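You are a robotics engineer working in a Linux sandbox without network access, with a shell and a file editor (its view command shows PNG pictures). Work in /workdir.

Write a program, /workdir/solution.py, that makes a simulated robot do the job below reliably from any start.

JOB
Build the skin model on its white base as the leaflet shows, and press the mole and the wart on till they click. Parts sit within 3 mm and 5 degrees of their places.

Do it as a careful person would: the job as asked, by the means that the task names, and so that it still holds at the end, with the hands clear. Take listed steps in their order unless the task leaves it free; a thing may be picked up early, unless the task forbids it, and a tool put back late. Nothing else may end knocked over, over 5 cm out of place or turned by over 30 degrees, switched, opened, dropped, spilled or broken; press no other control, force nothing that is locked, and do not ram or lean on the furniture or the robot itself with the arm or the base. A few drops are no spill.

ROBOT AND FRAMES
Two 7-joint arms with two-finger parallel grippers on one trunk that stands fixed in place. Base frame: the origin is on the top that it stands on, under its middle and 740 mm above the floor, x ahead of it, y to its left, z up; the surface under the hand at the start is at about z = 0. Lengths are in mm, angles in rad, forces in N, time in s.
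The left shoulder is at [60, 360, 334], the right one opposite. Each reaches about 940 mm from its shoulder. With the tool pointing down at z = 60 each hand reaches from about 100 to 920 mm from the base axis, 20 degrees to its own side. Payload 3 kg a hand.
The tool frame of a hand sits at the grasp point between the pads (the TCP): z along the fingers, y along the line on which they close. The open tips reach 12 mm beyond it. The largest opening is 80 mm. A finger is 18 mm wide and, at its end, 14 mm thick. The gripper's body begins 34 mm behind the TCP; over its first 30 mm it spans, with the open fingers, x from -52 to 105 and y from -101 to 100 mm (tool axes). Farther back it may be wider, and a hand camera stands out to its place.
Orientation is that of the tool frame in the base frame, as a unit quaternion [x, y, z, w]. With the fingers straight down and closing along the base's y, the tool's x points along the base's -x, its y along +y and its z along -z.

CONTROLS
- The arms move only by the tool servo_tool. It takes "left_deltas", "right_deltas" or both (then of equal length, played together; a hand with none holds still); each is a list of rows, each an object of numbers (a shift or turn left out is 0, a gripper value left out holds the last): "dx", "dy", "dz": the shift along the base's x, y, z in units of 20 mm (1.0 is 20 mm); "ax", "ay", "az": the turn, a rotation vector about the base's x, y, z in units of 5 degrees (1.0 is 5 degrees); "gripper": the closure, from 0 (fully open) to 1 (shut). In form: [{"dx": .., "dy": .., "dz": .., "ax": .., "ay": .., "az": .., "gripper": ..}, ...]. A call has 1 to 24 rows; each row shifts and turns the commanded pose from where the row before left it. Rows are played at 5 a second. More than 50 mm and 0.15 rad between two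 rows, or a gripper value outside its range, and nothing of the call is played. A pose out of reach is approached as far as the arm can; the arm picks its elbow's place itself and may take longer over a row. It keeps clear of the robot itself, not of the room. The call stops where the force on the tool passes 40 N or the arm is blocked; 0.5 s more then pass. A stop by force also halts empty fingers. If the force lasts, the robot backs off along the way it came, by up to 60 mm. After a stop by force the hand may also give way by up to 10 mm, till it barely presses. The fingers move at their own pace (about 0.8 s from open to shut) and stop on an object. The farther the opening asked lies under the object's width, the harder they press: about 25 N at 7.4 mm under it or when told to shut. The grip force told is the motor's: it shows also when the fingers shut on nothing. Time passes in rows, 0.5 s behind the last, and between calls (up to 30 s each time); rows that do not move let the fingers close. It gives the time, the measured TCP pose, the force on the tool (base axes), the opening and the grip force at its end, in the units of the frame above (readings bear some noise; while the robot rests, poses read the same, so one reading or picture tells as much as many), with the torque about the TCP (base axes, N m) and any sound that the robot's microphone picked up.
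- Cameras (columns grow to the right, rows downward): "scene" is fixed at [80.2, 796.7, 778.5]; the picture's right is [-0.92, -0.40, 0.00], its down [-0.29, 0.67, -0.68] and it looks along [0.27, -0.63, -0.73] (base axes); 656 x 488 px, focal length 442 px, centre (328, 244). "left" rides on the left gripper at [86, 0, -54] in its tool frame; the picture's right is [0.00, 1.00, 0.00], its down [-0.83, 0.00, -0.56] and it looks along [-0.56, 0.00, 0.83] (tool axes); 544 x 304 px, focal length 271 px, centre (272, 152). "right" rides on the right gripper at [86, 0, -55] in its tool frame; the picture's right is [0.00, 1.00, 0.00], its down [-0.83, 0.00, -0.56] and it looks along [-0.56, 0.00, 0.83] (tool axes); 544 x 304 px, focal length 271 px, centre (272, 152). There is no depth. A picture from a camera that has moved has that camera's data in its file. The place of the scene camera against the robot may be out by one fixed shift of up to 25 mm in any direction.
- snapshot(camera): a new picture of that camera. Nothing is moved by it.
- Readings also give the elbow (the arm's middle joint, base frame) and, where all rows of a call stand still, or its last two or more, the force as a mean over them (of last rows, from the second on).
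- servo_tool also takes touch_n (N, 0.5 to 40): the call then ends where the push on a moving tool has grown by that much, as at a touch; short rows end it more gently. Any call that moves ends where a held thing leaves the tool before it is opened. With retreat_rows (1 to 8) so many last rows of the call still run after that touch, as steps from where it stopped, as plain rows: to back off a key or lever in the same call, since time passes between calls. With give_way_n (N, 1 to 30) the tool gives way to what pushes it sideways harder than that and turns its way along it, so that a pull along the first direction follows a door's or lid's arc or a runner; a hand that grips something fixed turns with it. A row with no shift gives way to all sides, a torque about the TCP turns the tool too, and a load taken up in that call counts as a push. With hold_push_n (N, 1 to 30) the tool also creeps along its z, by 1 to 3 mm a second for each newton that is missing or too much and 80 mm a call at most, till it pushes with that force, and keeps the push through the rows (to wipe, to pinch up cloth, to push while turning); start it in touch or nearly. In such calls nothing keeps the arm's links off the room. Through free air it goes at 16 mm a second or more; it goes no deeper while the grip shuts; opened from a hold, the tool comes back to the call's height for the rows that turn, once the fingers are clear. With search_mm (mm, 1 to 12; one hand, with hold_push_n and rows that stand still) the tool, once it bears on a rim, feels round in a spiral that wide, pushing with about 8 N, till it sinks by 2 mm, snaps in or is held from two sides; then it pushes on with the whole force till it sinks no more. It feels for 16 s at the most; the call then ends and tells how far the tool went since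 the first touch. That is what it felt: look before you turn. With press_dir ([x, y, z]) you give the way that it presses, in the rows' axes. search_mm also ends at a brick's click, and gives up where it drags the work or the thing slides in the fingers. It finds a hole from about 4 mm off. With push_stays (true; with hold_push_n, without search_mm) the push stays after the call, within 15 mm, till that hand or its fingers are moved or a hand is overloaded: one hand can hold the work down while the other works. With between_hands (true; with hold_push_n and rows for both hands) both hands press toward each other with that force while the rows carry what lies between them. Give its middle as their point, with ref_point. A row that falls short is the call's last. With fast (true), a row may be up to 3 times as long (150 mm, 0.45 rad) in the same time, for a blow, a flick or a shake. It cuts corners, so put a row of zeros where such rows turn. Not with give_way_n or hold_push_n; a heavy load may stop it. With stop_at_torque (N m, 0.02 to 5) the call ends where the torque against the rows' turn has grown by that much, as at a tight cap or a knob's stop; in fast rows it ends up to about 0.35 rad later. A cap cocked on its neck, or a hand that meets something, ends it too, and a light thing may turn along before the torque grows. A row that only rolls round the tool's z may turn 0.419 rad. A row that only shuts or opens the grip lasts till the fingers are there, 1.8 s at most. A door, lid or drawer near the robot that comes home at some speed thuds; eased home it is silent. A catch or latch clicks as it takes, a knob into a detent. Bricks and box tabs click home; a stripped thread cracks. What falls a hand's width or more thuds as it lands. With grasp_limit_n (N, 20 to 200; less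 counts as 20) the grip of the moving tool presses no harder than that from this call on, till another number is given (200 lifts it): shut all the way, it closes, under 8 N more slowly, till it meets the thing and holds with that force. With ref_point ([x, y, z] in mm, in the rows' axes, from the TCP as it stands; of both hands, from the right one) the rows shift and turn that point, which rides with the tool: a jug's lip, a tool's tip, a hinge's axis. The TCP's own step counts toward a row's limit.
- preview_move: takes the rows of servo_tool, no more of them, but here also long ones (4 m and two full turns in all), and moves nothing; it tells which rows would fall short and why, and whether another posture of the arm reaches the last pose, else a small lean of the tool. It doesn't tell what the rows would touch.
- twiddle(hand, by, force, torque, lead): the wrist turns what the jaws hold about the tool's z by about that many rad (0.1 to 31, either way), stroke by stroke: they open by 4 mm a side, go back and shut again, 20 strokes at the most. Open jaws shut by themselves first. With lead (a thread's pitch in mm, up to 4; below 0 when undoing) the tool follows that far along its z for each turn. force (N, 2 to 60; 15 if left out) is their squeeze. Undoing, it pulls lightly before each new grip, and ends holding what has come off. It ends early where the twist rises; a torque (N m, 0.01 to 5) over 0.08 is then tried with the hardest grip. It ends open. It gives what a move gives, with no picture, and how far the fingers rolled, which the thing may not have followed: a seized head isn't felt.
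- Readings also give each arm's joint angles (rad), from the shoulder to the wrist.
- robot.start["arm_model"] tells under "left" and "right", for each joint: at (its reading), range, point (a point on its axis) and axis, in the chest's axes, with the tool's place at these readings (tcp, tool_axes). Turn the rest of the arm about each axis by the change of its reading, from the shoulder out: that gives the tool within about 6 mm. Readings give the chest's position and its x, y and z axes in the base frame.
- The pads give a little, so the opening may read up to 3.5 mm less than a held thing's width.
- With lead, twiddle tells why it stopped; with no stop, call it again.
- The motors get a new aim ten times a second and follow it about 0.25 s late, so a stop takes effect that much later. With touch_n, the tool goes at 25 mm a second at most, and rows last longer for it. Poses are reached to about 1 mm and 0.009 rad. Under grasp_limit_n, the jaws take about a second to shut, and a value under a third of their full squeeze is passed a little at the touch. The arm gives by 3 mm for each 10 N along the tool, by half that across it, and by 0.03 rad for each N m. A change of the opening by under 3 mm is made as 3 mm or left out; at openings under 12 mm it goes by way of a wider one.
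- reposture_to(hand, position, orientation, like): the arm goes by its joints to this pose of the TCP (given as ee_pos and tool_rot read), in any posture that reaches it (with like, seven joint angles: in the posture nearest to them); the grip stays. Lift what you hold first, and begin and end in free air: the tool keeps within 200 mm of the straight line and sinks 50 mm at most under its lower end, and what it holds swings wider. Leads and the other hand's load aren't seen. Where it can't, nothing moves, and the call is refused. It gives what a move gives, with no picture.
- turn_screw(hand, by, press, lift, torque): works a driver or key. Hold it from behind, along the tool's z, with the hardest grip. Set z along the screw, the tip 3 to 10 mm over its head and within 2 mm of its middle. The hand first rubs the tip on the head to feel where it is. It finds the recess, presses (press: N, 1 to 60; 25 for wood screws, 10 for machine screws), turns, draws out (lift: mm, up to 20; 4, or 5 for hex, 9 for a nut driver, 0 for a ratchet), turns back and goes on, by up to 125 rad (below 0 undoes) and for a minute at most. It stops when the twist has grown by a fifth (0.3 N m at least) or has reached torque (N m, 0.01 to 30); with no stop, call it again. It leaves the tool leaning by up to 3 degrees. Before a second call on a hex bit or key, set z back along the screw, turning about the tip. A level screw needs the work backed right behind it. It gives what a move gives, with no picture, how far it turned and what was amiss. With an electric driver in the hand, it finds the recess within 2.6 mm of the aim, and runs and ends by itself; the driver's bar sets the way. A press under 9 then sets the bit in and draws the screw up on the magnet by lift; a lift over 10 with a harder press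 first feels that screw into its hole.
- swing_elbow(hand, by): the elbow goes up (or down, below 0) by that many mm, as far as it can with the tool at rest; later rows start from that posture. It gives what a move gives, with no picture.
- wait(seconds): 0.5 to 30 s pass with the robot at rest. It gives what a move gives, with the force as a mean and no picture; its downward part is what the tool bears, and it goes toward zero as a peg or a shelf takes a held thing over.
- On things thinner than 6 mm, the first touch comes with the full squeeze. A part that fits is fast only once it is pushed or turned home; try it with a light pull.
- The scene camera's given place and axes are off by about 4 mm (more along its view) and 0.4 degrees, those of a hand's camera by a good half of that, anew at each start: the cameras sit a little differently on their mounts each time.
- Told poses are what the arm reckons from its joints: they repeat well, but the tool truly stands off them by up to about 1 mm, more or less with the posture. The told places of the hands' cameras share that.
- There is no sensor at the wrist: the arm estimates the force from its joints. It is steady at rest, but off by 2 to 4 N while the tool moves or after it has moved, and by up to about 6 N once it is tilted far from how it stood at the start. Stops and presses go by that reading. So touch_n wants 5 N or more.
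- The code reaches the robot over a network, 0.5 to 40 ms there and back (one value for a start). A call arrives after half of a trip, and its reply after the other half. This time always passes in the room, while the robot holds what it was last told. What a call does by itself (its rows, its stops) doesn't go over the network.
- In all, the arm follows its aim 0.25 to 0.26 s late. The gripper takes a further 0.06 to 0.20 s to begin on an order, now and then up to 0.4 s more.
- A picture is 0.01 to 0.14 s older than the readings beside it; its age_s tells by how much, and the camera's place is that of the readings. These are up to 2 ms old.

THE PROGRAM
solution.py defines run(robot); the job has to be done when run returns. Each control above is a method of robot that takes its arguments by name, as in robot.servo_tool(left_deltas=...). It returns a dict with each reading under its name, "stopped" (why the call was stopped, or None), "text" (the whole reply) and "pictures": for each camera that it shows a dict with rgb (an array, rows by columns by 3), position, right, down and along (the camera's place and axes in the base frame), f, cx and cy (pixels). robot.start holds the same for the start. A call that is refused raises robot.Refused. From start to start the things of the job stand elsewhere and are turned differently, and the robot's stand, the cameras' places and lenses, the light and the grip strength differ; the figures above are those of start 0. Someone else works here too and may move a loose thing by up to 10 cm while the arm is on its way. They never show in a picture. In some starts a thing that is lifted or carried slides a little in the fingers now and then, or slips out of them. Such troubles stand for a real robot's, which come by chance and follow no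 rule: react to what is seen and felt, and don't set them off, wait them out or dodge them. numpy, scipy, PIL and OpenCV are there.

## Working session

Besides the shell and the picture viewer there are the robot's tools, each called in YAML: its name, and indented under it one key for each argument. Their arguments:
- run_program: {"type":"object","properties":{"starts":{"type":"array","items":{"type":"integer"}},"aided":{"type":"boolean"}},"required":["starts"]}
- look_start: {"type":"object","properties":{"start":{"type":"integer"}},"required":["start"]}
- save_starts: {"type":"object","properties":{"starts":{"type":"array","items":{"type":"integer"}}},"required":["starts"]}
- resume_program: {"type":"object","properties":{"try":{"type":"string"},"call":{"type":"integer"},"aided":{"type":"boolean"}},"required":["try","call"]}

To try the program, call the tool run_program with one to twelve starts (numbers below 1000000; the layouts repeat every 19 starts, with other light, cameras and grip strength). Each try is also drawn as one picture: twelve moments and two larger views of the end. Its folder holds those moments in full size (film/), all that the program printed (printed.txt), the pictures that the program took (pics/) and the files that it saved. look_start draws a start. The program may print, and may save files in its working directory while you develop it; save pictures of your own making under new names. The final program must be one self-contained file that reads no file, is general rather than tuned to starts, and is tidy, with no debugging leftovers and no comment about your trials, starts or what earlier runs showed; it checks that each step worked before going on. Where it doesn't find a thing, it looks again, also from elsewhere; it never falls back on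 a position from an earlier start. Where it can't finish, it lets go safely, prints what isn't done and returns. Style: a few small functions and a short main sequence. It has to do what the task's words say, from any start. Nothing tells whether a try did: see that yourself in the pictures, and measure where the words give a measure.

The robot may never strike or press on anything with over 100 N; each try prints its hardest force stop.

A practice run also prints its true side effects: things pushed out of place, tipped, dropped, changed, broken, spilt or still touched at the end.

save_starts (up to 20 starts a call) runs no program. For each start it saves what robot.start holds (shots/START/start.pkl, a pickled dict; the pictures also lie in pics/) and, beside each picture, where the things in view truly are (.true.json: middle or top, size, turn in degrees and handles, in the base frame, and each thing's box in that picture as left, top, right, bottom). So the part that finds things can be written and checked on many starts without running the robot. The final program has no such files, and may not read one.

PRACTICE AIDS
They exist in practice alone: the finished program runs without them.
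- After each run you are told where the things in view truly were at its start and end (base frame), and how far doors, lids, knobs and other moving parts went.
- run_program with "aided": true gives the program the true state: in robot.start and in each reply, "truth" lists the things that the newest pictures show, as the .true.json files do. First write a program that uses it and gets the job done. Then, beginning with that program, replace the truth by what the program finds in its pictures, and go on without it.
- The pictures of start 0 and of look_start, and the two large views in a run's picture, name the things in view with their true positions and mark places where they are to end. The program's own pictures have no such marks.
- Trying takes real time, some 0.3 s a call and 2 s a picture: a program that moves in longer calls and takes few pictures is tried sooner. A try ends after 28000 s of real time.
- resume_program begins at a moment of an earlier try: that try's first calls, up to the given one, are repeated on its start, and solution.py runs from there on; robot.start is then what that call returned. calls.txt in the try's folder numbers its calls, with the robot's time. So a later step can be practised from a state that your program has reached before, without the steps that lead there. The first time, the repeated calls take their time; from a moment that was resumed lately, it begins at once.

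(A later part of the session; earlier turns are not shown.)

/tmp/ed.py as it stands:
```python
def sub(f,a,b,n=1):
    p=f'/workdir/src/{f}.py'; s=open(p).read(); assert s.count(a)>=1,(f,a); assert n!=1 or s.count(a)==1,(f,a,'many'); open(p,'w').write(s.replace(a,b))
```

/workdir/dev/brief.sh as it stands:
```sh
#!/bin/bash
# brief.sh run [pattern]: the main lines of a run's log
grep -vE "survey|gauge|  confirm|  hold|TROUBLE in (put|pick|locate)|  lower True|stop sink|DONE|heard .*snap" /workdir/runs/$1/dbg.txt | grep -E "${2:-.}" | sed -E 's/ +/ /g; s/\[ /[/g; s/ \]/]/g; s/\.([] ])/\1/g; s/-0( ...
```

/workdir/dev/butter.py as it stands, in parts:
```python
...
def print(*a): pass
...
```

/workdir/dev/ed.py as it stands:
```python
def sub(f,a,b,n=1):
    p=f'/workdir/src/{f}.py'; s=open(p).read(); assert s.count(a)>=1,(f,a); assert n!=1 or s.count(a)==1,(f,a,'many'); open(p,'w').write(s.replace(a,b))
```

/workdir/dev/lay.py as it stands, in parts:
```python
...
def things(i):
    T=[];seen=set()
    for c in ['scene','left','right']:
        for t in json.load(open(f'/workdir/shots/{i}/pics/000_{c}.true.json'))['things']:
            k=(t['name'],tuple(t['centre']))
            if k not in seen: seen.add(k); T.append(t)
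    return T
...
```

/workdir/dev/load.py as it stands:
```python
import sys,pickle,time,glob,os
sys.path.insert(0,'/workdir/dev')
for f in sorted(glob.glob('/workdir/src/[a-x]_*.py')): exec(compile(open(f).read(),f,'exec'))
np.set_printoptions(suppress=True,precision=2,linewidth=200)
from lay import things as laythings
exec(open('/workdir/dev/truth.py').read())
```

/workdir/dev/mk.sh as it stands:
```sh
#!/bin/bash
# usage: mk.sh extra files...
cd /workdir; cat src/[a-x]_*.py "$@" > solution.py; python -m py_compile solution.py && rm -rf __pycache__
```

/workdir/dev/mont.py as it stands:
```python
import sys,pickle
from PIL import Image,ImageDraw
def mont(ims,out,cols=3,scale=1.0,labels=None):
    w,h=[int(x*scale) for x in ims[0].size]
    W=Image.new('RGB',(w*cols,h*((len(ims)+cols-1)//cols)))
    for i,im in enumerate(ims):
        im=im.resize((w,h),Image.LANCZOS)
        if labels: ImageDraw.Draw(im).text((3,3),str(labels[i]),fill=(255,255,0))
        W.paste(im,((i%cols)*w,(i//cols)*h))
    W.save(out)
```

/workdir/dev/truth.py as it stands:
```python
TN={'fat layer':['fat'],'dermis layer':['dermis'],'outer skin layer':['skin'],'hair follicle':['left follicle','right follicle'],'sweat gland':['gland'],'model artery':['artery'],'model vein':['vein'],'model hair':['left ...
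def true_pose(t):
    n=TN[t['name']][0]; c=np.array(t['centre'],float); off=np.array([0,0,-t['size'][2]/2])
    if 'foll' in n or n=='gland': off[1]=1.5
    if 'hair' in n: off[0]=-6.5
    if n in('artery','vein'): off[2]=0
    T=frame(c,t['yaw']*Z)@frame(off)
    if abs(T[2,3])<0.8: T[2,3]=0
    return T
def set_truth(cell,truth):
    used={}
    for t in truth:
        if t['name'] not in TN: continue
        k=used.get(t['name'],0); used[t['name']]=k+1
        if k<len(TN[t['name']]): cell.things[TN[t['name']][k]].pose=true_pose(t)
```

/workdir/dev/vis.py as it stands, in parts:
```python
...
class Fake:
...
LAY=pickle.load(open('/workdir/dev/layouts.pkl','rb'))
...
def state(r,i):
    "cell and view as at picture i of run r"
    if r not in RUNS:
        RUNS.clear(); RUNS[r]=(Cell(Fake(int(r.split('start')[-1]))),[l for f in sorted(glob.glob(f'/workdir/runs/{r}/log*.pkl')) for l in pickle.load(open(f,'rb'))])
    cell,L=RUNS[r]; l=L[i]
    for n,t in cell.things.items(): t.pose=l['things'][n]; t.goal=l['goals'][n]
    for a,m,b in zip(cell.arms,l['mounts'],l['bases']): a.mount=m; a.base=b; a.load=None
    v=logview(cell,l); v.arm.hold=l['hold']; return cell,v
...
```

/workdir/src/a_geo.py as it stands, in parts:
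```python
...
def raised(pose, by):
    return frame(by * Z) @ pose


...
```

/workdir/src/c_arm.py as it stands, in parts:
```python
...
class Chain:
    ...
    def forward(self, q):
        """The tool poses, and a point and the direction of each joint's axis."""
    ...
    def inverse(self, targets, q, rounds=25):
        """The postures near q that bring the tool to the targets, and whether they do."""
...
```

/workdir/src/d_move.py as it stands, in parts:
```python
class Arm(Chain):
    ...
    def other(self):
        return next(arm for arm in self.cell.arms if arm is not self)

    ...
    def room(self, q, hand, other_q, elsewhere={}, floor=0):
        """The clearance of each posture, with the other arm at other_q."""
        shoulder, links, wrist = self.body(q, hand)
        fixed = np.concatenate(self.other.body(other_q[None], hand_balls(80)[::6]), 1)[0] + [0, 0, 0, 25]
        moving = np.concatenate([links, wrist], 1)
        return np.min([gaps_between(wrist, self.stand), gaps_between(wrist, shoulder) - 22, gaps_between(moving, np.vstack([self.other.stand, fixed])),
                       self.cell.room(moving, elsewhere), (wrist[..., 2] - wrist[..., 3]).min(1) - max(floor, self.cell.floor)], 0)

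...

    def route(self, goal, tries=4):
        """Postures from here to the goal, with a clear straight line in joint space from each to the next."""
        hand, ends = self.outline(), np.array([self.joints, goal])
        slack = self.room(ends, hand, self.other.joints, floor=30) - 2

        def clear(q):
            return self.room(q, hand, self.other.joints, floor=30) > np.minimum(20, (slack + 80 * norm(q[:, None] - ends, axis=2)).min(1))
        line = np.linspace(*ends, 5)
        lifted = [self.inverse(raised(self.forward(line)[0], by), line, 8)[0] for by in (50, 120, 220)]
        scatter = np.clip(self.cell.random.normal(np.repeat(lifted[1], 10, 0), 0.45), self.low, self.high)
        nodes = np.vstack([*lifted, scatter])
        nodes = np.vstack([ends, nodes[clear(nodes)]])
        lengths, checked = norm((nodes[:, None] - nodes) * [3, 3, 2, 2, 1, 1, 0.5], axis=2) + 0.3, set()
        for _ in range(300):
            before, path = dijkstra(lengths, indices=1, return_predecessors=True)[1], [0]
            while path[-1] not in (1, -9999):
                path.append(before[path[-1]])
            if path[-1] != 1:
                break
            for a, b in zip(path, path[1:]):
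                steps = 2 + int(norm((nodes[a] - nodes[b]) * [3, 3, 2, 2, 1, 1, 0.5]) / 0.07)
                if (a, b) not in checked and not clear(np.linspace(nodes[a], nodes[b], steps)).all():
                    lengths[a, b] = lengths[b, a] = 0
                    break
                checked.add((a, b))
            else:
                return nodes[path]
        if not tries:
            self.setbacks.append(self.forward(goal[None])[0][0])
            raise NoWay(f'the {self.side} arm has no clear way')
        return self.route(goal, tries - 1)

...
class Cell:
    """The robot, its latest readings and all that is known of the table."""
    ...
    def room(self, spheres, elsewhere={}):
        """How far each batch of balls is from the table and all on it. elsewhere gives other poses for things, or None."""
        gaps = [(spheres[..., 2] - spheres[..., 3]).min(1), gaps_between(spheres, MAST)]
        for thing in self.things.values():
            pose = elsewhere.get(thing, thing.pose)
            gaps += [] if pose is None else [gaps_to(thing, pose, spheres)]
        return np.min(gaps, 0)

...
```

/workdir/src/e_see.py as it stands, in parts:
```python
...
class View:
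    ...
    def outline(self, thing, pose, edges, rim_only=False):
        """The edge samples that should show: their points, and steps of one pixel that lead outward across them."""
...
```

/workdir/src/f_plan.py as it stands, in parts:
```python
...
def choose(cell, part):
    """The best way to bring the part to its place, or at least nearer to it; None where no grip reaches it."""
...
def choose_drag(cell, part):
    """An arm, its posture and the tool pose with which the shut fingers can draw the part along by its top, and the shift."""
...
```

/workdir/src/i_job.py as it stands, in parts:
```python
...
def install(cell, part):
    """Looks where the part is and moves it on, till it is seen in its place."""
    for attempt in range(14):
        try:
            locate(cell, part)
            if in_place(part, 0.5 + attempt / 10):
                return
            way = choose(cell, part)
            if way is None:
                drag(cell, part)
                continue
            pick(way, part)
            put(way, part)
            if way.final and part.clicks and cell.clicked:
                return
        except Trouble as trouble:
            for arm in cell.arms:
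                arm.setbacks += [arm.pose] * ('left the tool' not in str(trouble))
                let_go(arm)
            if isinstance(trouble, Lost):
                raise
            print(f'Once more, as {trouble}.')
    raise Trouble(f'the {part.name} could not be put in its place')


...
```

```bash
cd /workdir && grep -E "#(105|109|113) " runs/029_start6/dbg.txt | sed -E 's/ +/ /g' | cut -c1-200; for s in 10 12; do echo == $s;  dev/brief.sh 029_start$s "BUTTER|FAILED|TROUBLE|DRAG|stop|lower|refused|choose|False" 120 | sed -E 's/choose //; s/RELAY/R/' | head -100; done; grep "TROUBLE in p" runs/029_start1[02]/dbg.txt | grep -v purpose | cut -c18-150
```

```text
 727 #105 c412 inspect dermis True 0.84 [ 47.1 140.7 25. ] up [ 0. -1. 0.] err [1.1 0.7 0. 0. ] tilt 90/90 off goal [-258.8 90. -23.2] [-1.5 90. 1.6]
 727 #105 c412 choose dermis left 7.3 [ 20. -17. 22.] tilt 14>-75 RELAY [278. 350. 80.] up [ 1. -0. 0.]
 756 #105 c419 TROUBLE in pick the left arm has no clear way
 782 #109 c430 inspect dermis True 0.86 [ 47.2 140.3 25. ] up [ 0. -1. 0.] err [1.2 0.3 0. 0. ] tilt 90/90 off goal [-258.7 89.6 -23.2] [-1.5 90. 1.7]
 782 #109 c430 choose dermis left 10.6 [ 20. -17. 22.] tilt 14>-75 RELAY [234.4 265.6 80. ] up [ 1. -0. 0.]
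 803 #109 c433 TROUBLE in pick the left arm has no clear way
 828 #113 c443 inspect dermis True 0.88 [ 47.2 140.4 25. ] up [ 0. -1. 0.] err [1.2 0.4 0. 0. ] tilt 90/90 off goal [-258.7 89.8 -23.2] [-1.5 90. 1.7]
 828 #113 c443 choose dermis left 13.2 [ 20. -17. 22.] tilt 14>-75 RELAY [234.4 365.6 80. ] up [ 1. -0. 0.]
 849 #113 c446 TROUBLE in pick the left arm has no clear way
== 10
#33 fat right 3.6 [0 0 26] tilt 0>0 
#37 BUTTER fat [283.9 210.7 79.6]
#44 fat left 3.9 [-20 17 15] tilt -38>52 R [289.4 310.6 80] up [-1 0 0]
#46 TROUBLE in confirm the fat has moved
#50 inspect fat False 0.92 [291 254.2 25] up [0 1 0] err [0 0.2 0 0] tilt 90/90 off goal [45 295.4 7.1] [-105.4 -36.2 -1
#57 fat left 4.3 [-20 17 15] tilt 32>-57 R [239.4 410.6 80] up [-1 0 0]
#61 stop leave stopped in row 3 (left hand): the held thing left the tool; the commanded pose is now the measured one [(
#68 fat left 4.4 [-20 17 15] tilt 32>-57 R [289.4 310.6 80] up [-1 0 0]
#77 fat left 3.1 [-8 0 26] tilt 89>0 
#81 stop go stopped in row 3 (left hand): the held thing left the tool; the commanded pose is now the measured one [(arr
#88 fat left 5.4 [-20 0 8] tilt -11>75 R [350 135 80] up [-1 0 0]
#97 fat left 3.7 [-8 0 26] tilt 90>0 
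#106 artery left 3.0 [0 0 10] tilt 0>0 
#110 BUTTER artery [325.6 -166.5 310.8]
#117 artery left 3.0 [0 0 10] tilt 0>0 
#126 vein left 4.0 [2.1 0 9.8] tilt -10>0 
#130 BUTTER vein [283 -365.3 97.7]
#137 vein left 10.5 [1.9 -19 8.8] tilt -13>0 
#137 refused reposture_to it found no way there; nothing moved
#148 dermis left 3.5 [20 0 34] tilt 0>0 
#152 stop leave stopped in row 4 (left hand): the held thing left the tool; the commanded pose is now the measured one [
#159 dermis left 4.0 [20 0 34] tilt 0>0 
#163 BUTTER dermis [288.3 -241.9 80.9]
#170 dermis left 3.9 [20 0 34] tilt 0>0 
#179 left follicle right 5.4 [0 0 38] tilt 24>23 
#183 BUTTER left follicle [282.9 98.4 84.5]
#190 left follicle left 5.9 [-6.3 -1.6 8] tilt 57>-32 R [412 38 14.3] up [-1 0 0]
#199 left follicle right 6.1 [-6.3 -1.6 26] tilt 57>-32 R [400 0 0] up [0 0 1]
#208 left follicle right 2.6 [0 0 38] tilt 0>0 
#217 gland left 3.4 [0 0 38] tilt 0>0 
#221 BUTTER gland [360.1 -86.3 79.3]
#228 gland right 6.0 [6.3 -1.6 26] tilt -32>57 R [400 -50 0] up [0 0 1]
#237 gland left 3.1 [0 0 38] tilt 0>0 
#246 right follicle left 3.1 [0 0 38] tilt 0>0 
#250 BUTTER right follicle [432.1 188.4 95.5]
#257 right follicle right 7.0 [6.3 -1.6 26] tilt -27>63 R [400 -100 0] up [0 0 1]
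#266 right follicle left 2.9 [0 0 38] tilt 0>0 
#279 skin left 3.6 [0 0 20] tilt 0>0 
#283 BUTTER skin [432.8 166.8 79.3]
#290 skin left 3.9 [0 0 20] tilt 0>0 
#301 left hair right 6.9 [4 0 77] tilt -13>-11 
#305 BUTTER left hair [247.6 -41 166.3]
#312 left hair left 8.5 [0 -13.1 56] tilt -24>65 R [222.4 -10 64.9] up [0 0 1]
#321 left hair left 3.3 [4 0 77] tilt -3>0 
#334 right hair right 7.6 [4 0 77] tilt 1>0 
#338 BUTTER right hair [355.1 -310.4 179.7]
#345 right hair right 9.1 [0 -13.7 54] tilt 34>-55 R [222.1 -90 64.9] up [0 0 1]
#349 stop put stopped (right hand): the held thing left the tool; the commanded pose is now the measured one [(array([36
#356 right hair left 10.0 [0 -11.9 46] tilt -11>78 R [325 -461.2 8] up [0 0 1]
#365 right hair right 5.1 [4 0 77] tilt 23>24 
#370 lower False 41.6 [1.1 -0.4 1.4]
#377 mole left 2.9 [0 0 20] tilt 0>0 
#381 BUTTER mole [277.2 33.8 171.6]
#388 mole left 7.4 [-4.9 -4.9 -2] tilt 57>-32 R [509.4 150 10.8] up [-0.7 -0.7 0]
#397 mole right 8.2 [-7 0 18] tilt -32>57 R [400 0 0] up [0 0 1]
#400 TROUBLE in confirm the mole has moved
#404 mole right 8.4 [-7 0 18] tilt 57>-32 R [500 150 0] up [0 0 1]
#413 mole right 2.8 [0 0 20] tilt 0>0 
#420 wart right 8.1 [2 -3.5 18] tilt 54>55 
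#424 BUTTER wart [240.8 -464.9 75.9]
#431 wart right 7.5 [0 -7 -2] tilt 57>-32 R [356.7 -356.7 10.8] up [0 -1 0]
#440 wart left 8.6 [-7 0 18] tilt -32>57 R [400 -50 0] up [0 0 1]
#445 lower False 11.5 [-2.9 -1.8 3.8]
#449 wart left 3.0 [0 0 20] tilt 0>0 
== 12
#33 fat right 2.9 [8 0 26] tilt 0>0 
#37 BUTTER fat [391.5 150.6 127.8]
#44 fat right 4.7 [20 0 26] tilt 0>0 
#53 artery right 3.8 [-4.1 0 9.1] tilt 24>0 
#57 BUTTER artery [354.1 53.9 93.8]
#64 artery right 3.9 [0 0 10] tilt 0>0 
#73 vein right 3.3 [-2.1 0 9.8] tilt -12>0 
#77 BUTTER vein [310.4 84.4 166.5]
#84 vein right 8.4 [0 -19 9] tilt 0>0 
#95 dermis left 4.8 [20 0 34] tilt 0>0 
#99 BUTTER dermis [269.4 20.6 155.8]
#106 dermis right 5.7 [-20 0 34] tilt -11>-11 
#115 left follicle right 2.7 [0 0 38] tilt 0>0 
#119 BUTTER left follicle [369.8 233.1 79.5]
#126 left follicle right 6.4 [6.3 -1.6 26] tilt -32>57 R [450 -50 0] up [0 0 1]
#135 left follicle right 2.9 [0 0 38] tilt 0>0 
#144 gland right 2.6 [0 0 38] tilt 0>0 
#146 TROUBLE in confirm the gland has moved
#148 inspect gland False 0.82 [466.9 159.8 17] err [-0.5 -0.1 0 -0.3] tilt 0/0
#153 gland right 2.6 [0 0 38] tilt 0>0 
#157 stop leave stopped in row 5 (right hand): the held thing left the tool; the commanded pose is now the measured one 
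#164 gland right 2.9 [0 0 38] tilt 0>0 
#168 BUTTER gland [278.3 151.8 152.6]
#178 gland left 5.3 [6.3 6.5 17] tilt 45>45 R [388 38 14.3] up [1 0 0]
#185 refused reposture_to it found no way there; nothing moved
#185 TROUBLE in inspect the left arm falls short
#189 gland left 5.6 [6.3 6.5 17] tilt -32>-32 R [388 38 14.3] up [1 0 0]
#198 gland right 6.2 [6.3 -1.6 26] tilt -33>57 R [450 -50 0] up [0 0 1]
#207 gland right 2.9 [0 0 38] tilt 0>0 
#216 right follicle right 3.9 [0 0 38] tilt 11>11 
#220 BUTTER right follicle [391.1 -4 108.6]
#227 right follicle left 6.4 [0 -9.7 8] tilt -33>56 R [450 33 8.3] up [0 -1 0]
#236 right follicle left 7.1 [0 -9.8 26] tilt -32>57 R [450 100 0] up [0 0 1]
#245 right follicle right 2.8 [0 0 38] tilt 0>0 
#258 skin left 5.8 [0 0 17.5] tilt 11>11 
#262 BUTTER skin [379.7 256.4 147.2]
#269 skin right 4.5 [-20 0 20] tilt 0>0 
#280 left hair right 3.3 [4 0 77] tilt -1>0 
#284 BUTTER left hair [337.5 33 145.4]
#291 left hair left 8.2 [0 -13.1 56] tilt -24>65 R [272 189.7 65] up [0 0 1]
#300 left hair right 2.9 [4 0 77] tilt 2>0 
#313 right hair right 3.8 [4 0 77] tilt -1>0 
#317 BUTTER right hair [332.3 -92.9 131.3]
#324 right hair left 8.4 [0 -13.1 56] tilt 24>-65 R [272.3 109.7 65] up [0 0 1]
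#333 right hair right 2.8 [4 0 77] tilt 3>0 
#344 mole left 5.3 [0 0 20] tilt 24>24 
#348 BUTTER mole [450.6 313.6 147.6]
#355 mole right 2.8 [0 0 20] tilt 0>0 
#362 wart left 4.0 [0 0 20] tilt 11>12 
#366 BUTTER wart [264.5 -305.3 79.7]
#373 wart left 4.0 [0 0 20] tilt 11>12 
dbg.txt: 290 #46 c155 TROUBLE in pick the fat has moved
dbg.txt: 404 #61 c202 TROUBLE in pick the left arm stopped: stopped in row 3 (left hand): the held thing left the tool; the commanded
dbg.txt: 592 #81 c289 TROUBLE in put the left arm stopped: stopped in row 3 (left hand): the held thing left the tool; the commanded 
dbg.txt:1013 #152 c566 TROUBLE in pick the left arm stopped: stopped in row 4 (left hand): the held thing left the tool; the commande
dbg.txt:2464 #349 c1349 TROUBLE in put the right arm stopped: stopped (right hand): the held thing left the tool; the commanded pose 
dbg.txt:2886 #400 c1574 TROUBLE in pick the mole has moved
dbg.txt: 873 #146 c521 TROUBLE in pick the gland has moved
dbg.txt: 908 #157 c549 TROUBLE in pick the right arm stopped: stopped in row 5 (right hand): the held thing left the tool; the comman
dbg.txt:1064 #182 c637 TROUBLE in put the left arm has no clear way
```

```bash
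cd /workdir && export OMP_NUM_THREADS=1 && cat > /tmp/a.py <<'E'
exec(open('/workdir/dev/vis.py').read())
cell,v=state('029_start6',109); th=cell.things['dermis']; th.upset=True
for a in cell.arms: cell.now[a.side+'_joint angles']=a.parked; cell.now[a.side+'_finger_gap']=62
w=choose(cell,th); a=w.arm; print(w.cost,w.start,a.forward(w.start[None])[0][0].round(2), a.low,a.high)
hand=a.outline(); print('room',a.room(w.start[None],hand,a.other.joints,floor=30))
line=np.linspace(a.joints,w.start,12); print(a.room(line,hand,a.other.joints,floor=30).round())
for by in (20,50,120,220):
    q,ok=a.inverse(raised(a.forward(w.start[None])[0],by),w.start[None],8); print(by,ok,q,a.room(q,hand,a.other.joints,floor=30))
t0=time.time()
try: print(a.route(w.start))
except Trouble as e: print(e)
print(time.time()-t0)
try: r=choose_drag(cell,th); print(r[0].side,r[1],r[2].round(2),r[3]); cell.now[r[0].side+'_finger_gap']=0; print(r[0].route(r[1]))
except Trouble as e: print(e)
E
python /tmp/a.py
```

```text
7.265748267806518 [ 0.64 -0.56  1.19  2.96  0.76  0.87 -0.47] [[ -0.03   1.    -0.01  48.32]
 [  0.97   0.03   0.26 106.46]
 [  0.26  -0.    -0.97 120.13]
 [  0.     0.     0.     1.  ]] [-2.8  -1.67 -2.8   0.16 -2.8  -0.52 -3.59] [2.8  1.67 2.8  2.98 2.8  2.2  2.02]
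room [8.99]
[188. 174. 165. 131.  95.  60.  28.  -7. -32. -58. -34.   9.]
20 [ True] [[ 0.7  -0.65  1.11  2.95  0.75  0.97 -0.47]] [7.71]
50 [ True] [[ 0.76 -0.76  1.01  2.94  0.7   1.11 -0.47]] [7.5]
120 [ True] [[ 0.81 -0.92  0.82  2.86  0.58  1.36 -0.46]] [6.89]
220 [ True] [[ 0.81 -1.    0.64  2.68  0.43  1.63 -0.45]] [7.52]
the left arm has no clear way
6.788591384887695
right [0.6  0.34 0.86 2.35 0.16 0.62 1.3 ] [[ -0.94   0.    -0.34  57.96]
 [  0.     1.     0.   147.43]
 [  0.34   0.    -0.94  64.35]
 [  0.     0.     0.     1.  ]] [106.25  28.47   0.  ]
[[ 0.3  -0.7   0.    1.6   0.    1.    0.  ]
 [ 0.6   0.34  0.86  2.35  0.16  0.62  1.3 ]]
```

```bash
cd /workdir && export OMP_NUM_THREADS=1 && cat > dev/t21.py <<'E'
# heights of loaded routes
exec(open('/workdir/dev/vis.py').read())
for n in map(int,sys.argv[1].split(',')):
    cell=Cell(Fake(n)); set_truth(cell,LAY[n]); base=cell.things['base'].pose
    for a in cell.arms: a.base=base; cell.now[a.side+'_joint angles']=a.parked
    s=''
    for p in cell.parts:
        if p.pose is not None:
            w=choose(cell,p); a=w.arm
            a.load,a.hold,p.pose=p,inv(w.grip.pose),None; cell.now[a.side+'_joint angles']=w.start; cell.now[a.side+'_finger_gap']=w.grip.width
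            try:
                R=a.route(w.end); Q=np.vstack([np.linspace(x,y,20) for x,y in zip(R,R[1:])]); z=(a.forward(Q)[0]@a.hold)[:,2,3]
                s+=' %s %d/%d/%d'%(p.name[-5:],max(z[0],z[-1]),z.max(),len(R)-2)
            except Trouble: s+=' NOWAY'
            a.load=None; cell.now[a.side+'_joint angles']=a.parked
        p.pose=base@p.place
    print(n,s,flush=True)
E
python dev/t21.py 1,6,10,16 & python dev/t21.py 0,7,9,14; wait
```

```text
1  fat 176/182/0 rtery 121/167/1 vein 121/213/2 ermis 177/280/2 licle 153/164/1 gland 152/152/0 licle 149/276/1 skin 177/177/1  hair 167/167/0  hair 167/198/0 mole 178/178/0 wart 178/178/2
0  fat 177/177/0 rtery 121/152/1 vein 121/171/1 ermis 177/177/0 licle 153/153/1 gland 64/188/1 licle 149/149/0 skin 168/168/0  hair 167/167/0  hair 167/167/0 mole 162/162/0 wart 178/178/0
6  fat 76/312/1 rtery 121/166/1 vein 121/157/1 ermis 176/336/1 licle 153/153/0 gland 153/153/0 licle 153/153/0 skin 177/177/1  hair 167/167/0  hair 167/193/0 mole 178/178/0 wart 178/178/0
7  fat 177/177/0 rtery 121/168/1 vein 122/169/1 ermis 71/197/1 licle 153/153/0 gland 153/153/0 licle 153/153/0 skin 176/176/1  hair 167/167/0  hair 166/181/0 mole 178/178/0 wart 178/178/0
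10  fat 177/179/0 rtery 121/287/2 vein 122/340/1 ermis 177/177/0 licle 149/149/0 gland 153/153/0 licle 153/153/0 skin 177/177/1  hair 163/163/0  hair 166/184/0 mole 178/178/0 wart 155/155/0
9  fat 177/177/0 rtery 83/129/1 vein 120/161/1 ermis 71/79/0 licle 153/153/0 gland 153/153/0 licle 153/153/0 skin 176/407/1  hair 166/210/0  hair 144/144/0 mole 178/178/0 wart 174/178/0
14  fat 178/226/1 rtery 121/163/1 vein 122/177/1 ermis 64/66/0 licle 153/154/0 gland 153/153/0 licle 153/153/0 skin 177/177/0  hair 167/167/0  hair 167/169/0 mole 178/179/0 wart 174/174/0
16  fat 80/303/2 rtery 100/100/0 vein 120/225/1 ermis 176/416/1 licle 80/126/2 gland 76/76/0 licle 76/84/0 skin 71/71/0  hair 151/151/0  hair 167/167/0 mole 169/169/0 wart 178/178/1
```

```bash
cd /workdir && export OMP_NUM_THREADS=1 && cat > /tmp/p.py <<'E'
exec(open('/workdir/dev/ed.py').read())
sub('d_move','''    def route(self, goal, tries=4):
        """Postures from here to the goal, with a clear straight line in joint space from each to the next."""
''','''    def route(self, goal, attempt=0):
        """Postures from here to the goal, with a clear straight line in joint space from each to the next.

        A load is carried low. Each further attempt allows a higher and a narrower way.
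        """
''')
sub('d_move',"np.minimum(20, (slack","np.minimum(20 - 2 * attempt, (slack")
sub('d_move','''for by in (50, 120, 220)]
        scatter = np.clip(self.cell.random.normal(np.repeat(lifted[1], 10, 0), 0.45), self.low, self.high)
        nodes = np.vstack([*lifted, scatter])
        nodes = np.vstack([ends, nodes[clear(nodes)]])
''','''for by in (30, 70, 120, 220)]
        scatter = [self.cell.random.normal(lifted[1], spread) for spread in np.linspace(0.1, 0.55, 16)]
        nodes = np.clip(np.vstack([ends, *lifted, *scatter]), self.low, self.high)
        heights = self.forward(nodes)[0][:, 2, 3] * bool(self.load)
        nodes = np.vstack([ends, nodes[2:][(clear(nodes) & (heights < heights[:2].max() + 50 + 8 * attempt ** 2))[2:]]])
''')
sub('d_move',"        if not tries:\n","        if attempt == 7:\n")
sub('d_move',"self.route(goal, tries - 1)","self.route(goal, attempt + 1)")
sub('i_job','''            if way is None:
''','''            if way is None or way.cost > 15 and attempt % 2:
''')
E
python /tmp/p.py; sed -i 's/^        nodes = np.clip(np.vstack(\[ends, \*lifted, \*scatter\]), self.low, self.high)$/        nodes = np.clip(np.vstack([*lifted, *scatter]), self.low, self.high)/; s/^        heights = self.forward(nodes)\[0\]\[:, 2, 3\] \* bool(self.load)$/        heights = (self.forward(nodes)[0][:, 2, 3] - self.forward(ends)[0][:, 2, 3].max()) * bool(self.load)/; s/^        nodes = np.vstack(\[ends, nodes\[2:\].*$/        nodes = np.vstack([ends, nodes[clear(nodes) \& (heights < 50 + 8 * attempt ** 2)]])/' src/d_move.py; sed -n '/def route/,/def travel/p' src/d_move.py; time (python dev/t21.py 1,6,10,16 & python dev/t21.py 0,7,9,14; wait); python /tmp/a.py | tail -12
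```

```text
    def route(self, goal, attempt=0):
        """Postures from here to the goal, with a clear straight line in joint space from each to the next.

        A load is carried low. Each further attempt allows a higher and a narrower way.
        """
        hand, ends = self.outline(), np.array([self.joints, goal])
        slack = self.room(ends, hand, self.other.joints, floor=30) - 2

        def clear(q):
            return self.room(q, hand, self.other.joints, floor=30) > np.minimum(20 - 2 * attempt, (slack + 80 * norm(q[:, None] - ends, axis=2)).min(1))
        line = np.linspace(*ends, 5)
        lifted = [self.inverse(raised(self.forward(line)[0], by), line, 8)[0] for by in (30, 70, 120, 220)]
        scatter = [self.cell.random.normal(lifted[1], spread) for spread in np.linspace(0.1, 0.55, 16)]
        nodes = np.clip(np.vstack([*lifted, *scatter]), self.low, self.high)
        heights = (self.forward(nodes)[0][:, 2, 3] - self.forward(ends)[0][:, 2, 3].max()) * bool(self.load)
        nodes = np.vstack([ends, nodes[clear(nodes) & (heights < 50 + 8 * attempt ** 2)]])
        lengths, checked = norm((nodes[:, None] - nodes) * [3, 3, 2, 2, 1, 1, 0.5], axis=2) + 0.3, set()
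        for _ in range(300):
            before, path = dijkstra(lengths, indices=1, return_predecessors=True)[1], [0]
            while path[-1] not in (1, -9999):
                path.append(before[path[-1]])
            if path[-1] != 1:
                break
            for a, b in zip(path, path[1:]):
                steps = 2 + int(norm((nodes[a] - nodes[b]) * [3, 3, 2, 2, 1, 1, 0.5]) / 0.07)
                if (a, b) not in checked and not clear(np.linspace(nodes[a], nodes[b], steps)).all():
                    lengths[a, b] = lengths[b, a] = 0
                    break
                checked.add((a, b))
            else:
                return nodes[path]
        if attempt == 7:
            self.setbacks.append(self.forward(goal[None])[0][0])
            raise NoWay(f'the {self.side} arm has no clear way')
        return self.route(goal, attempt + 1)

    def travel(self, goal):
1  fat 176/182/0 rtery 121/169/1 vein 121/155/2 ermis 177/180/2 licle 153/153/1 gland 152/152/0 licle 149/149/1 skin 177/177/1  hair 167/167/0  hair 167/198/0 mole 178/178/0 wart 178/178/1
0  fat 177/177/0 rtery 121/132/1 vein 121/165/2 ermis 177/177/0 licle 153/153/1 gland 64/65/0 licle 149/149/0 skin 168/168/0  hair 167/167/0  hair 167/167/0 mole 162/162/0 wart 178/178/0
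7  fat 177/177/0 rtery 121/152/1 vein 122/152/1 ermis 71/129/2 licle 153/153/0 gland 153/153/0 licle 153/153/0 skin 176/176/1  hair 167/167/0  hair 166/181/0 mole 178/178/0 wart 178/178/0
6  fat 76/175/1 rtery 121/146/1 vein 121/166/2 ermis 176/207/1 licle 153/153/0 gland 153/153/0 licle 153/153/0 skin 177/177/1  hair 167/167/0  hair 167/193/0 mole 178/178/0 wart 178/178/0
10  fat 177/179/0 rtery 121/150/2 vein 122/154/2 ermis 177/177/0 licle 149/149/0 gland 153/153/0 licle 153/153/0 skin 177/177/1  hair 163/163/0  hair 166/184/0 mole 178/178/0 wart 155/155/0
9  fat 177/177/0 rtery 94/99/0 vein 120/167/1 ermis 71/79/0 licle 153/153/0 gland 153/153/0 licle 153/153/0 skin 176/188/1  hair 166/210/0  hair 144/144/0 mole 178/178/0 wart 174/178/0
14  fat 178/178/1 rtery 121/143/1 vein 122/158/1 ermis 64/66/0 licle 153/154/0 gland 153/153/0 licle 153/153/0 skin 177/177/0  hair 167/167/0  hair 167/169/0 mole 178/179/0 wart 174/174/0
16  fat 80/140/2 rtery 100/100/0 vein 120/175/1 ermis 176/176/1 licle 80/80/0 gland 76/76/0 licle 76/85/0 skin 71/71/0  hair 151/151/0  hair 167/167/0 mole 169/169/0 wart 178/178/1
220 [ True] [[ 0.81 -1.    0.64  2.68  0.43  1.63 -0.45]] [7.52]
[[ 0.3  -0.7   0.    1.6   0.    1.    0.  ]
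 [ 0.88 -0.94  0.6   2.98  0.48  1.15 -0.72]
 [ 0.73 -0.69  1.08  2.95  0.73  1.02 -0.47]
 [ 0.64 -0.56  1.19  2.96  0.76  0.87 -0.47]]
18.402220487594604
right [ 0.42  0.48  1.06  2.29 -0.18  0.83  1.08] [[ -0.81  -0.5   -0.3   49.14]
 [ -0.47   0.87  -0.17 120.02]
 [  0.34   0.    -0.94  64.35]
 [  0.     0.     0.     1.  ]] [106.25 -28.47   0.  ]
[[ 0.3  -0.7   0.    1.6   0.    1.    0.  ]
 [ 0.42  0.48  1.06  2.29 -0.18  0.83  1.08]]
real	2m8.516s
user	3m42.623s
sys	0m19.015s
```

```bash
cd /workdir && bash dev/mk.sh dev/truth.py dev/z_dbg.py; rm -rf runs/02[456]_*/log*.pkl
```

```text
(no output)
```

run_program:
  starts: [29,30,31,33,34,36,37,38,40,44]
  aided: true

```text
start 29: the program ran to its end; ended at 1203 s after 677 calls; force stops 0; side effects: none; picture: runs/030_start29/film.png
truly, at the start (base frame, mm): fat layer middle [284.0, 212.0, 15.0], turned 154.0 degrees; dermis layer middle [290.0, -243.0, 22.0], turned -180.0 degrees; outer skin layer middle [433.0, 167.0, 7.0], turned 81.0 degrees; hair follicle middle [296.0, 87.0, 17.0], turned -151.0 degrees; hair follicle middle [440.0, 293.0, 17.0], turned 133.0 degrees; sweat gland middle [359.0, -85.0, 17.0], turned -110.0 degrees; model artery middle [264.0, -333.0, 20.0], turned -64.0 degrees; model vein middle [284.0, -373.0, 20.0], turned -64.0 degrees; model hair middle [313.0, -418.0, 56.0], turned -4.0 degrees; model hair middle [333.0, -457.0, 56.0], turned -4.0 degrees; model mole middle [484.0, 397.0, 8.0], turned -159.0 degrees; model wart middle [113.0, -466.0, 8.0], turned 42.0 degrees; leaflet middle [624.0, -127.0, 133.0], turned -101.0 degrees; model parts rest middle [293.0, -392.0, 16.0], turned -64.0 degrees; model wipes tub middle [699.0, -650.0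, 70.0], turned -102.0 degrees
truly, at the end (base frame, mm): fat layer middle [234.0, -50.0, 33.0], turned -90.0 degrees; dermis layer middle [234.0, -50.0, 70.0], turned -90.0 degrees; outer skin layer middle [234.0, -49.0, 99.0], turned -90.0 degrees; hair follicle middle [220.0, -9.0, 75.0], turned -90.0 degrees; hair follicle middle [220.0, -89.0, 75.0], turned -90.0 degrees; sweat gland middle [220.0, -50.0, 75.0], turned -89.0 degrees; model artery middle [233.0, -30.0, 48.0], turned -90.0 degrees; model vein middle [235.0, -70.0, 48.0], turned 90.0 degrees; model hair middle [222.0, -97.0, 114.0], turned -88.0 degrees; model hair middle [223.0, -17.0, 114.0], turned -89.0 degrees; model mole middle [244.0, 18.0, 115.0], turned 112.0 degrees; model wart middle [244.0, -118.0, 115.0], turned 103.0 degrees
Once more, as the right arm stopped: stopped in row 4 (right hand): the held thing left the tool; the commanded pose is now the measured one.
Once more, as the gland has moved.

start 30: the program ran to its end; ended at 1188 s after 660 calls; force stops 0; side effects: none; picture: runs/030_start30/film.png
truly, at the start (base frame, mm): fat layer middle [264.0, 336.0, 15.0], turned 52.0 degrees; dermis layer middle [274.0, -172.0, 22.0], turned 14.0 degrees; outer skin layer middle [385.0, 312.0, 7.0], turned 92.0 degrees; hair follicle middle [383.0, -32.0, 17.0], turned 155.0 degrees; hair follicle middle [245.0, 205.0, 17.0], turned -10.0 degrees; sweat gland middle [393.0, 59.0, 17.0], turned -70.0 degrees; model artery middle [301.0, -301.0, 20.0], turned -53.0 degrees; model vein middle [328.0, -337.0, 20.0], turned -53.0 degrees; model hair middle [365.0, -376.0, 56.0], turned 7.0 degrees; model hair middle [391.0, -411.0, 56.0], turned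 7.0 degrees; model mole middle [280.0, 461.0, 8.0], turned -5.0 degrees; model wart middle [176.0, -325.0, 8.0], turned 43.0 degrees; leaflet middle [576.0, 45.0, 133.0], turned -86.0 degrees; model wipes tub middle [749.0, -550.0, 70.0], turned -102.0 degrees; model parts rest middle [341.0, -354.0, 16.0], turned -53.0 degrees; skin model base middle [276.0, 50.0, 58.0], turned -90.0 degrees
truly, at the end (base frame, mm): fat layer middle [284.0, 51.0, 33.0], turned -90.0 degrees; dermis layer middle [284.0, 50.0, 70.0], turned -90.0 degrees; outer skin layer middle [284.0, 50.0, 99.0], turned -90.0 degrees; hair follicle middle [271.0, 90.0, 75.0], turned -90.0 degrees; hair follicle middle [271.0, 10.0, 75.0], turned -90.0 degrees; sweat gland middle [270.0, 51.0, 75.0], turned -90.0 degrees; model hair middle [273.0, 83.0, 114.0], turned -90.0 degrees; model hair middle [272.0, 3.0, 114.0], turned -91.0 degrees; model mole middle [294.0, 118.0, 115.0], turned -21.0 degrees; model wart middle [294.0, -18.0, 115.0], turned 28.0 degrees
Once more, as the dermis has moved.
Once more, as the left arm falls short.

start 31: the simulator could not run this start; take another

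start 33: the program ran to its end; ended at 1048 s after 646 calls; force stops 0; side effects: none; picture: runs/030_start33/film.png
truly, at the start (base frame, mm): fat layer middle [169.0, 197.0, 15.0], turned 60.0 degrees; dermis layer middle [232.0, -340.0, 22.0], turned -76.0 degrees; outer skin layer middle [420.0, 283.0, 7.0], turned 92.0 degrees; hair follicle middle [406.0, -212.0, 17.0], turned -99.0 degrees; hair follicle middle [529.0, 366.0, 17.0], turned -156.0 degrees; sweat gland middle [500.0, -115.0, 17.0], turned 117.0 degrees; model artery middle [509.0, -212.0, 20.0], turned -56.0 degrees; model vein middle [535.0, -249.0, 20.0], turned -56.0 degrees; model hair middle [570.0, -290.0, 56.0], turned 5.0 degrees; model hair middle [595.0, -326.0, 56.0], turned 5.0 degrees; model mole middle [499.0, 209.0, 8.0], turned -145.0 degrees; model wart middle [328.0, -502.0, 8.0], turned -112.0 degrees; leaflet middle [659.0, 76.0, 133.0], turned -93.0 degrees; model parts rest middle [547.0, -267.0, 16.0], turned -56.0 degrees; skin model base middle [276.0, -50.0, 58.0], turned -90.0 degrees; model wipes tub middle [749.0, -650.0, 70.0], turned -102.0 degrees
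truly, at the end (base frame, mm): fat layer middle [285.0, -50.0, 33.0], turned -90.0 degrees; dermis layer middle [284.0, -50.0, 70.0], turned -90.0 degrees; outer skin layer middle [285.0, -49.0, 99.0], turned -90.0 degrees; hair follicle middle [271.0, -9.0, 75.0], turned -90.0 degrees; hair follicle middle [271.0, -90.0, 75.0], turned -90.0 degrees; sweat gland middle [271.0, -50.0, 75.0], turned -90.0 degrees; model artery middle [283.0, -30.0, 48.0], turned -90.0 degrees; model vein middle [284.0, -69.0, 48.0], turned 90.0 degrees; model hair middle [272.0, -17.0, 114.0], turned -90.0 degrees; model hair middle [272.0, -97.0, 114.0], turned -91.0 degrees; model mole middle [294.0, 18.0, 115.0], turned 141.0 degrees; model wart middle [294.0, -118.0, 115.0], turned -80.0 degrees
Once more, as the dermis has moved.

start 34: the program ran to its end; ended at 1296 s after 748 calls; force stops 0; side effects: none; picture: runs/030_start34/film.png
truly, at the start (base frame, mm): fat layer middle [185.0, 641.0, 15.0], turned 49.0 degrees; dermis layer middle [231.0, 37.0, 22.0], turned -24.0 degrees; outer skin layer middle [444.0, 213.0, 7.0], turned 1.0 degrees; hair follicle middle [378.0, 90.0, 17.0], turned 14.0 degrees; hair follicle middle [482.0, 428.0, 17.0], turned -48.0 degrees; sweat gland middle [365.0, 434.0, 17.0], turned 154.0 degrees; model artery middle [421.0, -10.0, 20.0], turned -56.0 degrees; model vein middle [446.0, -47.0, 20.0], turned -56.0 degrees; model hair middle [481.0, -87.0, 56.0], turned 4.0 degrees; model hair middle [506.0, -124.0, 56.0], turned 4.0 degrees; model mole middle [344.0, 618.0, 8.0], turned -5.0 degrees; leaflet middle [683.0, 290.0, 133.0], turned -84.0 degrees; model parts rest middle [458.0, -65.0, 16.0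], turned -56.0 degrees; skin model base middle [276.0, 250.0, 58.0], turned -90.0 degrees
truly, at the end (base frame, mm): fat layer middle [285.0, 249.0, 33.0], turned -90.0 degrees; dermis layer middle [284.0, 250.0, 70.0], turned -90.0 degrees; outer skin layer middle [284.0, 250.0, 99.0], turned -90.0 degrees; hair follicle middle [270.0, 211.0, 75.0], turned -90.0 degrees; hair follicle middle [270.0, 291.0, 75.0], turned -90.0 degrees; sweat gland middle [270.0, 251.0, 75.0], turned -90.0 degrees; model hair middle [271.0, 282.0, 114.0], turned -92.0 degrees; model hair middle [273.0, 202.0, 114.0], turned -88.0 degrees; model mole middle [295.0, 318.0, 115.0], turned -50.0 degrees; model wart middle [294.0, 182.0, 115.0], turned -92.0 degrees
Once more, as the vein has moved.

start 36: the program ran to its end; ended at 1155 s after 739 calls; force stops 0; side effects: none; picture: runs/030_start36/film.png
truly, at the start (base frame, mm): fat layer middle [135.0, 681.0, 15.0], turned 49.0 degrees; dermis layer middle [262.0, 13.0, 22.0], turned -107.0 degrees; outer skin layer middle [343.0, 462.0, 7.0], turned -156.0 degrees; hair follicle middle [413.0, 185.0, 17.0], turned 140.0 degrees; hair follicle middle [469.0, 443.0, 17.0], turned -92.0 degrees; sweat gland middle [272.0, 607.0, 17.0], turned 72.0 degrees; model artery middle [387.0, -55.0, 20.0], turned -83.0 degrees; model vein middle [393.0, -99.0, 20.0], turned -83.0 degrees; model hair middle [405.0, -151.0, 56.0], turned -23.0 degrees; model hair middle [411.0, -195.0, 56.0], turned -23.0 degrees; model mole middle [572.0, 587.0, 8.0], turned -100.0 degrees; model wart middle [503.0, -66.0, 8.0], turned 68.0 degrees; leaflet middle [649.0, 246.0, 133.0], turned -87.0 degrees; model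 parts rest middle [395.0, -120.0, 16.0], turned -83.0 degrees; skin model base middle [276.0, 250.0, 58.0], turned -90.0 degrees
truly, at the end (base frame, mm): fat layer middle [284.0, 250.0, 33.0], turned -90.0 degrees; dermis layer middle [284.0, 250.0, 70.0], turned -90.0 degrees; outer skin layer middle [284.0, 250.0, 99.0], turned -90.0 degrees; model artery middle [285.0, 270.0, 48.0], turned 90.0 degrees; model vein middle [283.0, 230.0, 48.0], turned -90.0 degrees; model hair middle [272.0, 204.0, 114.0], turned -90.0 degrees; model hair middle [272.0, 283.0, 114.0], turned -89.0 degrees; model mole middle [294.0, 318.0, 115.0], turned -120.0 degrees; model wart middle [294.0, 182.0, 115.0], turned 128.0 degrees
Once more, as the right arm stopped: stopped (right hand): the held thing left the tool; the commanded pose is now the measured one.
Once more, as the skin has moved.

start 37: the program ran to its end; ended at 1364 s after 844 calls; force stops 0; side effects: none; picture: runs/030_start37/film.png
truly, at the start (base frame, mm): fat layer middle [190.0, 593.0, 15.0], turned -103.0 degrees; dermis layer middle [316.0, 36.0, 22.0], turned 99.0 degrees; outer skin layer middle [432.0, 342.0, 7.0], turned 20.0 degrees; hair follicle middle [300.0, -240.0, 17.0], turned 105.0 degrees; hair follicle middle [337.0, 641.0, 17.0], turned -87.0 degrees; sweat gland middle [378.0, 202.0, 17.0], turned -164.0 degrees; model artery middle [427.0, -46.0, 20.0], turned -86.0 degrees; model vein middle [430.0, -91.0, 20.0], turned -86.0 degrees; model hair middle [440.0, -144.0, 56.0], turned -26.0 degrees; model hair middle [443.0, -188.0, 56.0], turned -26.0 degrees; model mole middle [471.0, 630.0, 8.0], turned -47.0 degrees; model wart middle [507.0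, 87.0, 8.0], turned 168.0 degrees; leaflet middle [664.0, 236.0, 133.0], turned -93.0 degrees; model parts rest middle [431.0, -112.0, 16.0], turned -86.0 degrees; model wipes tub middle [749.0, -350.0, 70.0], turned -102.0 degrees; skin model base middle [276.0, 250.0, 58.0], turned -90.0 degrees
truly, at the end (base frame, mm): fat layer middle [284.0, 251.0, 33.0], turned -90.0 degrees; dermis layer middle [284.0, 250.0, 70.0], turned -90.0 degrees; outer skin layer middle [284.0, 250.0, 99.0], turned -90.0 degrees; model hair middle [273.0, 202.0, 114.0], turned -91.0 degrees; model hair middle [272.0, 282.0, 114.0], turned -90.0 degrees; model mole middle [294.0, 318.0, 115.0], turned -74.0 degrees; model wart middle [294.0, 182.0, 115.0], turned -127.0 degrees
Once more, as the fat has moved.
Once more, as the right arm stopped: stopped in row 4 (right hand): the held thing left the tool; the commanded pose is now the measured one.
Once more, as the right arm stopped: stopped (right hand): the held thing left the tool; the commanded pose is now the measured one.

start 38: the program ran to its end; ended at 999 s after 656 calls; force stops 0; side effects: none; picture: runs/030_start38/film.png
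truly, at the start (base frame, mm): fat layer middle [452.0, 272.0, 15.0], turned -88.0 degrees; dermis layer middle [335.0, 79.0, 22.0], turned -83.0 degrees; outer skin layer middle [403.0, 538.0, 7.0], turned 26.0 degrees; hair follicle middle [353.0, 240.0, 17.0], turned -67.0 degrees; hair follicle middle [261.0, 577.0, 17.0], turned 67.0 degrees; sweat gland middle [188.0, 438.0, 17.0], turned -129.0 degrees; model artery middle [357.0, -105.0, 20.0], turned -82.0 degrees; model vein middle [363.0, -150.0, 20.0], turned -82.0 degrees; model hair middle [376.0, -201.0, 56.0], turned -22.0 degrees; model hair middle [382.0, -245.0, 56.0], turned -22.0 degrees; model mole middle [140.0, 501.0, 8.0], turned 83.0 degrees; model wart middle [457.0, 77.0, 8.0], turned 141.0 degrees; leaflet middle [640.0, 123.0, 133.0], turned -88.0 degrees; model parts rest middle [366.0, -171.0, 16.0], turned -82.0 degrees; model wipes tub middle [699.0, -400.0, 70.0], turned -102.0 degrees
truly, at the end (base frame, mm): fat layer middle [234.0, 201.0, 33.0], turned -90.0 degrees; dermis layer middle [234.0, 200.0, 70.0], turned -90.0 degrees; outer skin layer middle [234.0, 200.0, 99.0], turned -90.0 degrees; model hair middle [222.0, 153.0, 114.0], turned -92.0 degrees; model hair middle [222.0, 233.0, 114.0], turned -89.0 degrees; model mole middle [244.0, 268.0, 115.0], turned 23.0 degrees; model wart middle [244.0, 132.0, 115.0], turned 86.0 degrees

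start 40: the simulator could not run this start; take another

start 44: the program ran to its end; ended at 1042 s after 661 calls; force stops 0; side effects: none; picture: runs/030_start44/film.png
truly, at the start (base frame, mm): fat layer middle [134.0, 214.0, 15.0], turned -132.0 degrees; dermis layer middle [128.0, -83.0, 22.0], turned 74.0 degrees; outer skin layer middle [615.0, 287.0, 7.0], turned -47.0 degrees; hair follicle middle [412.0, 101.0, 17.0], turned -68.0 degrees; hair follicle middle [377.0, 158.0, 17.0], turned -78.0 degrees; sweat gland middle [344.0, 247.0, 17.0], turned -107.0 degrees; model artery middle [444.0, -177.0, 20.0], turned -87.0 degrees; model vein middle [447.0, -222.0, 20.0], turned -87.0 degrees; model hair middle [456.0, -275.0, 56.0], turned -27.0 degrees; model hair middle [458.0, -318.0, 56.0], turned -27.0 degrees; model mole middle [400.0, 225.0, 8.0], turned 126.0 degrees; model wart middle [338.0, -215.0, 8.0], turned -154.0 degrees; model parts rest middle [448.0, -243.0, 16.0], turned -87.0 degrees; leaflet middle [666.0, -31.0, 133.0], turned -91.0 degrees; model wipes tub middle [749.0, -550.0, 70.0], turned -102.0 degrees
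truly, at the end (base frame, mm): fat layer middle [283.0, 50.0, 33.0], turned -90.0 degrees; dermis layer middle [284.0, 50.0, 70.0], turned -90.0 degrees; outer skin layer middle [284.0, 50.0, 99.0], turned -90.0 degrees; hair follicle middle [271.0, 90.0, 75.0], turned -90.0 degrees; hair follicle middle [270.0, 10.0, 75.0], turned -90.0 degrees; sweat gland middle [270.0, 50.0, 75.0], turned -90.0 degrees; model artery middle [284.0, 70.0, 48.0], turned -90.0 degrees; model vein middle [283.0, 30.0, 48.0], turned 90.0 degrees; model hair middle [271.0, 3.0, 114.0], turned -91.0 degrees; model hair middle [273.0, 83.0, 114.0], turned -87.0 degrees; model mole middle [294.0, 118.0, 115.0], turned 51.0 degrees; model wart middle [294.0, -18.0, 115.0], turned 176.0 degrees
```

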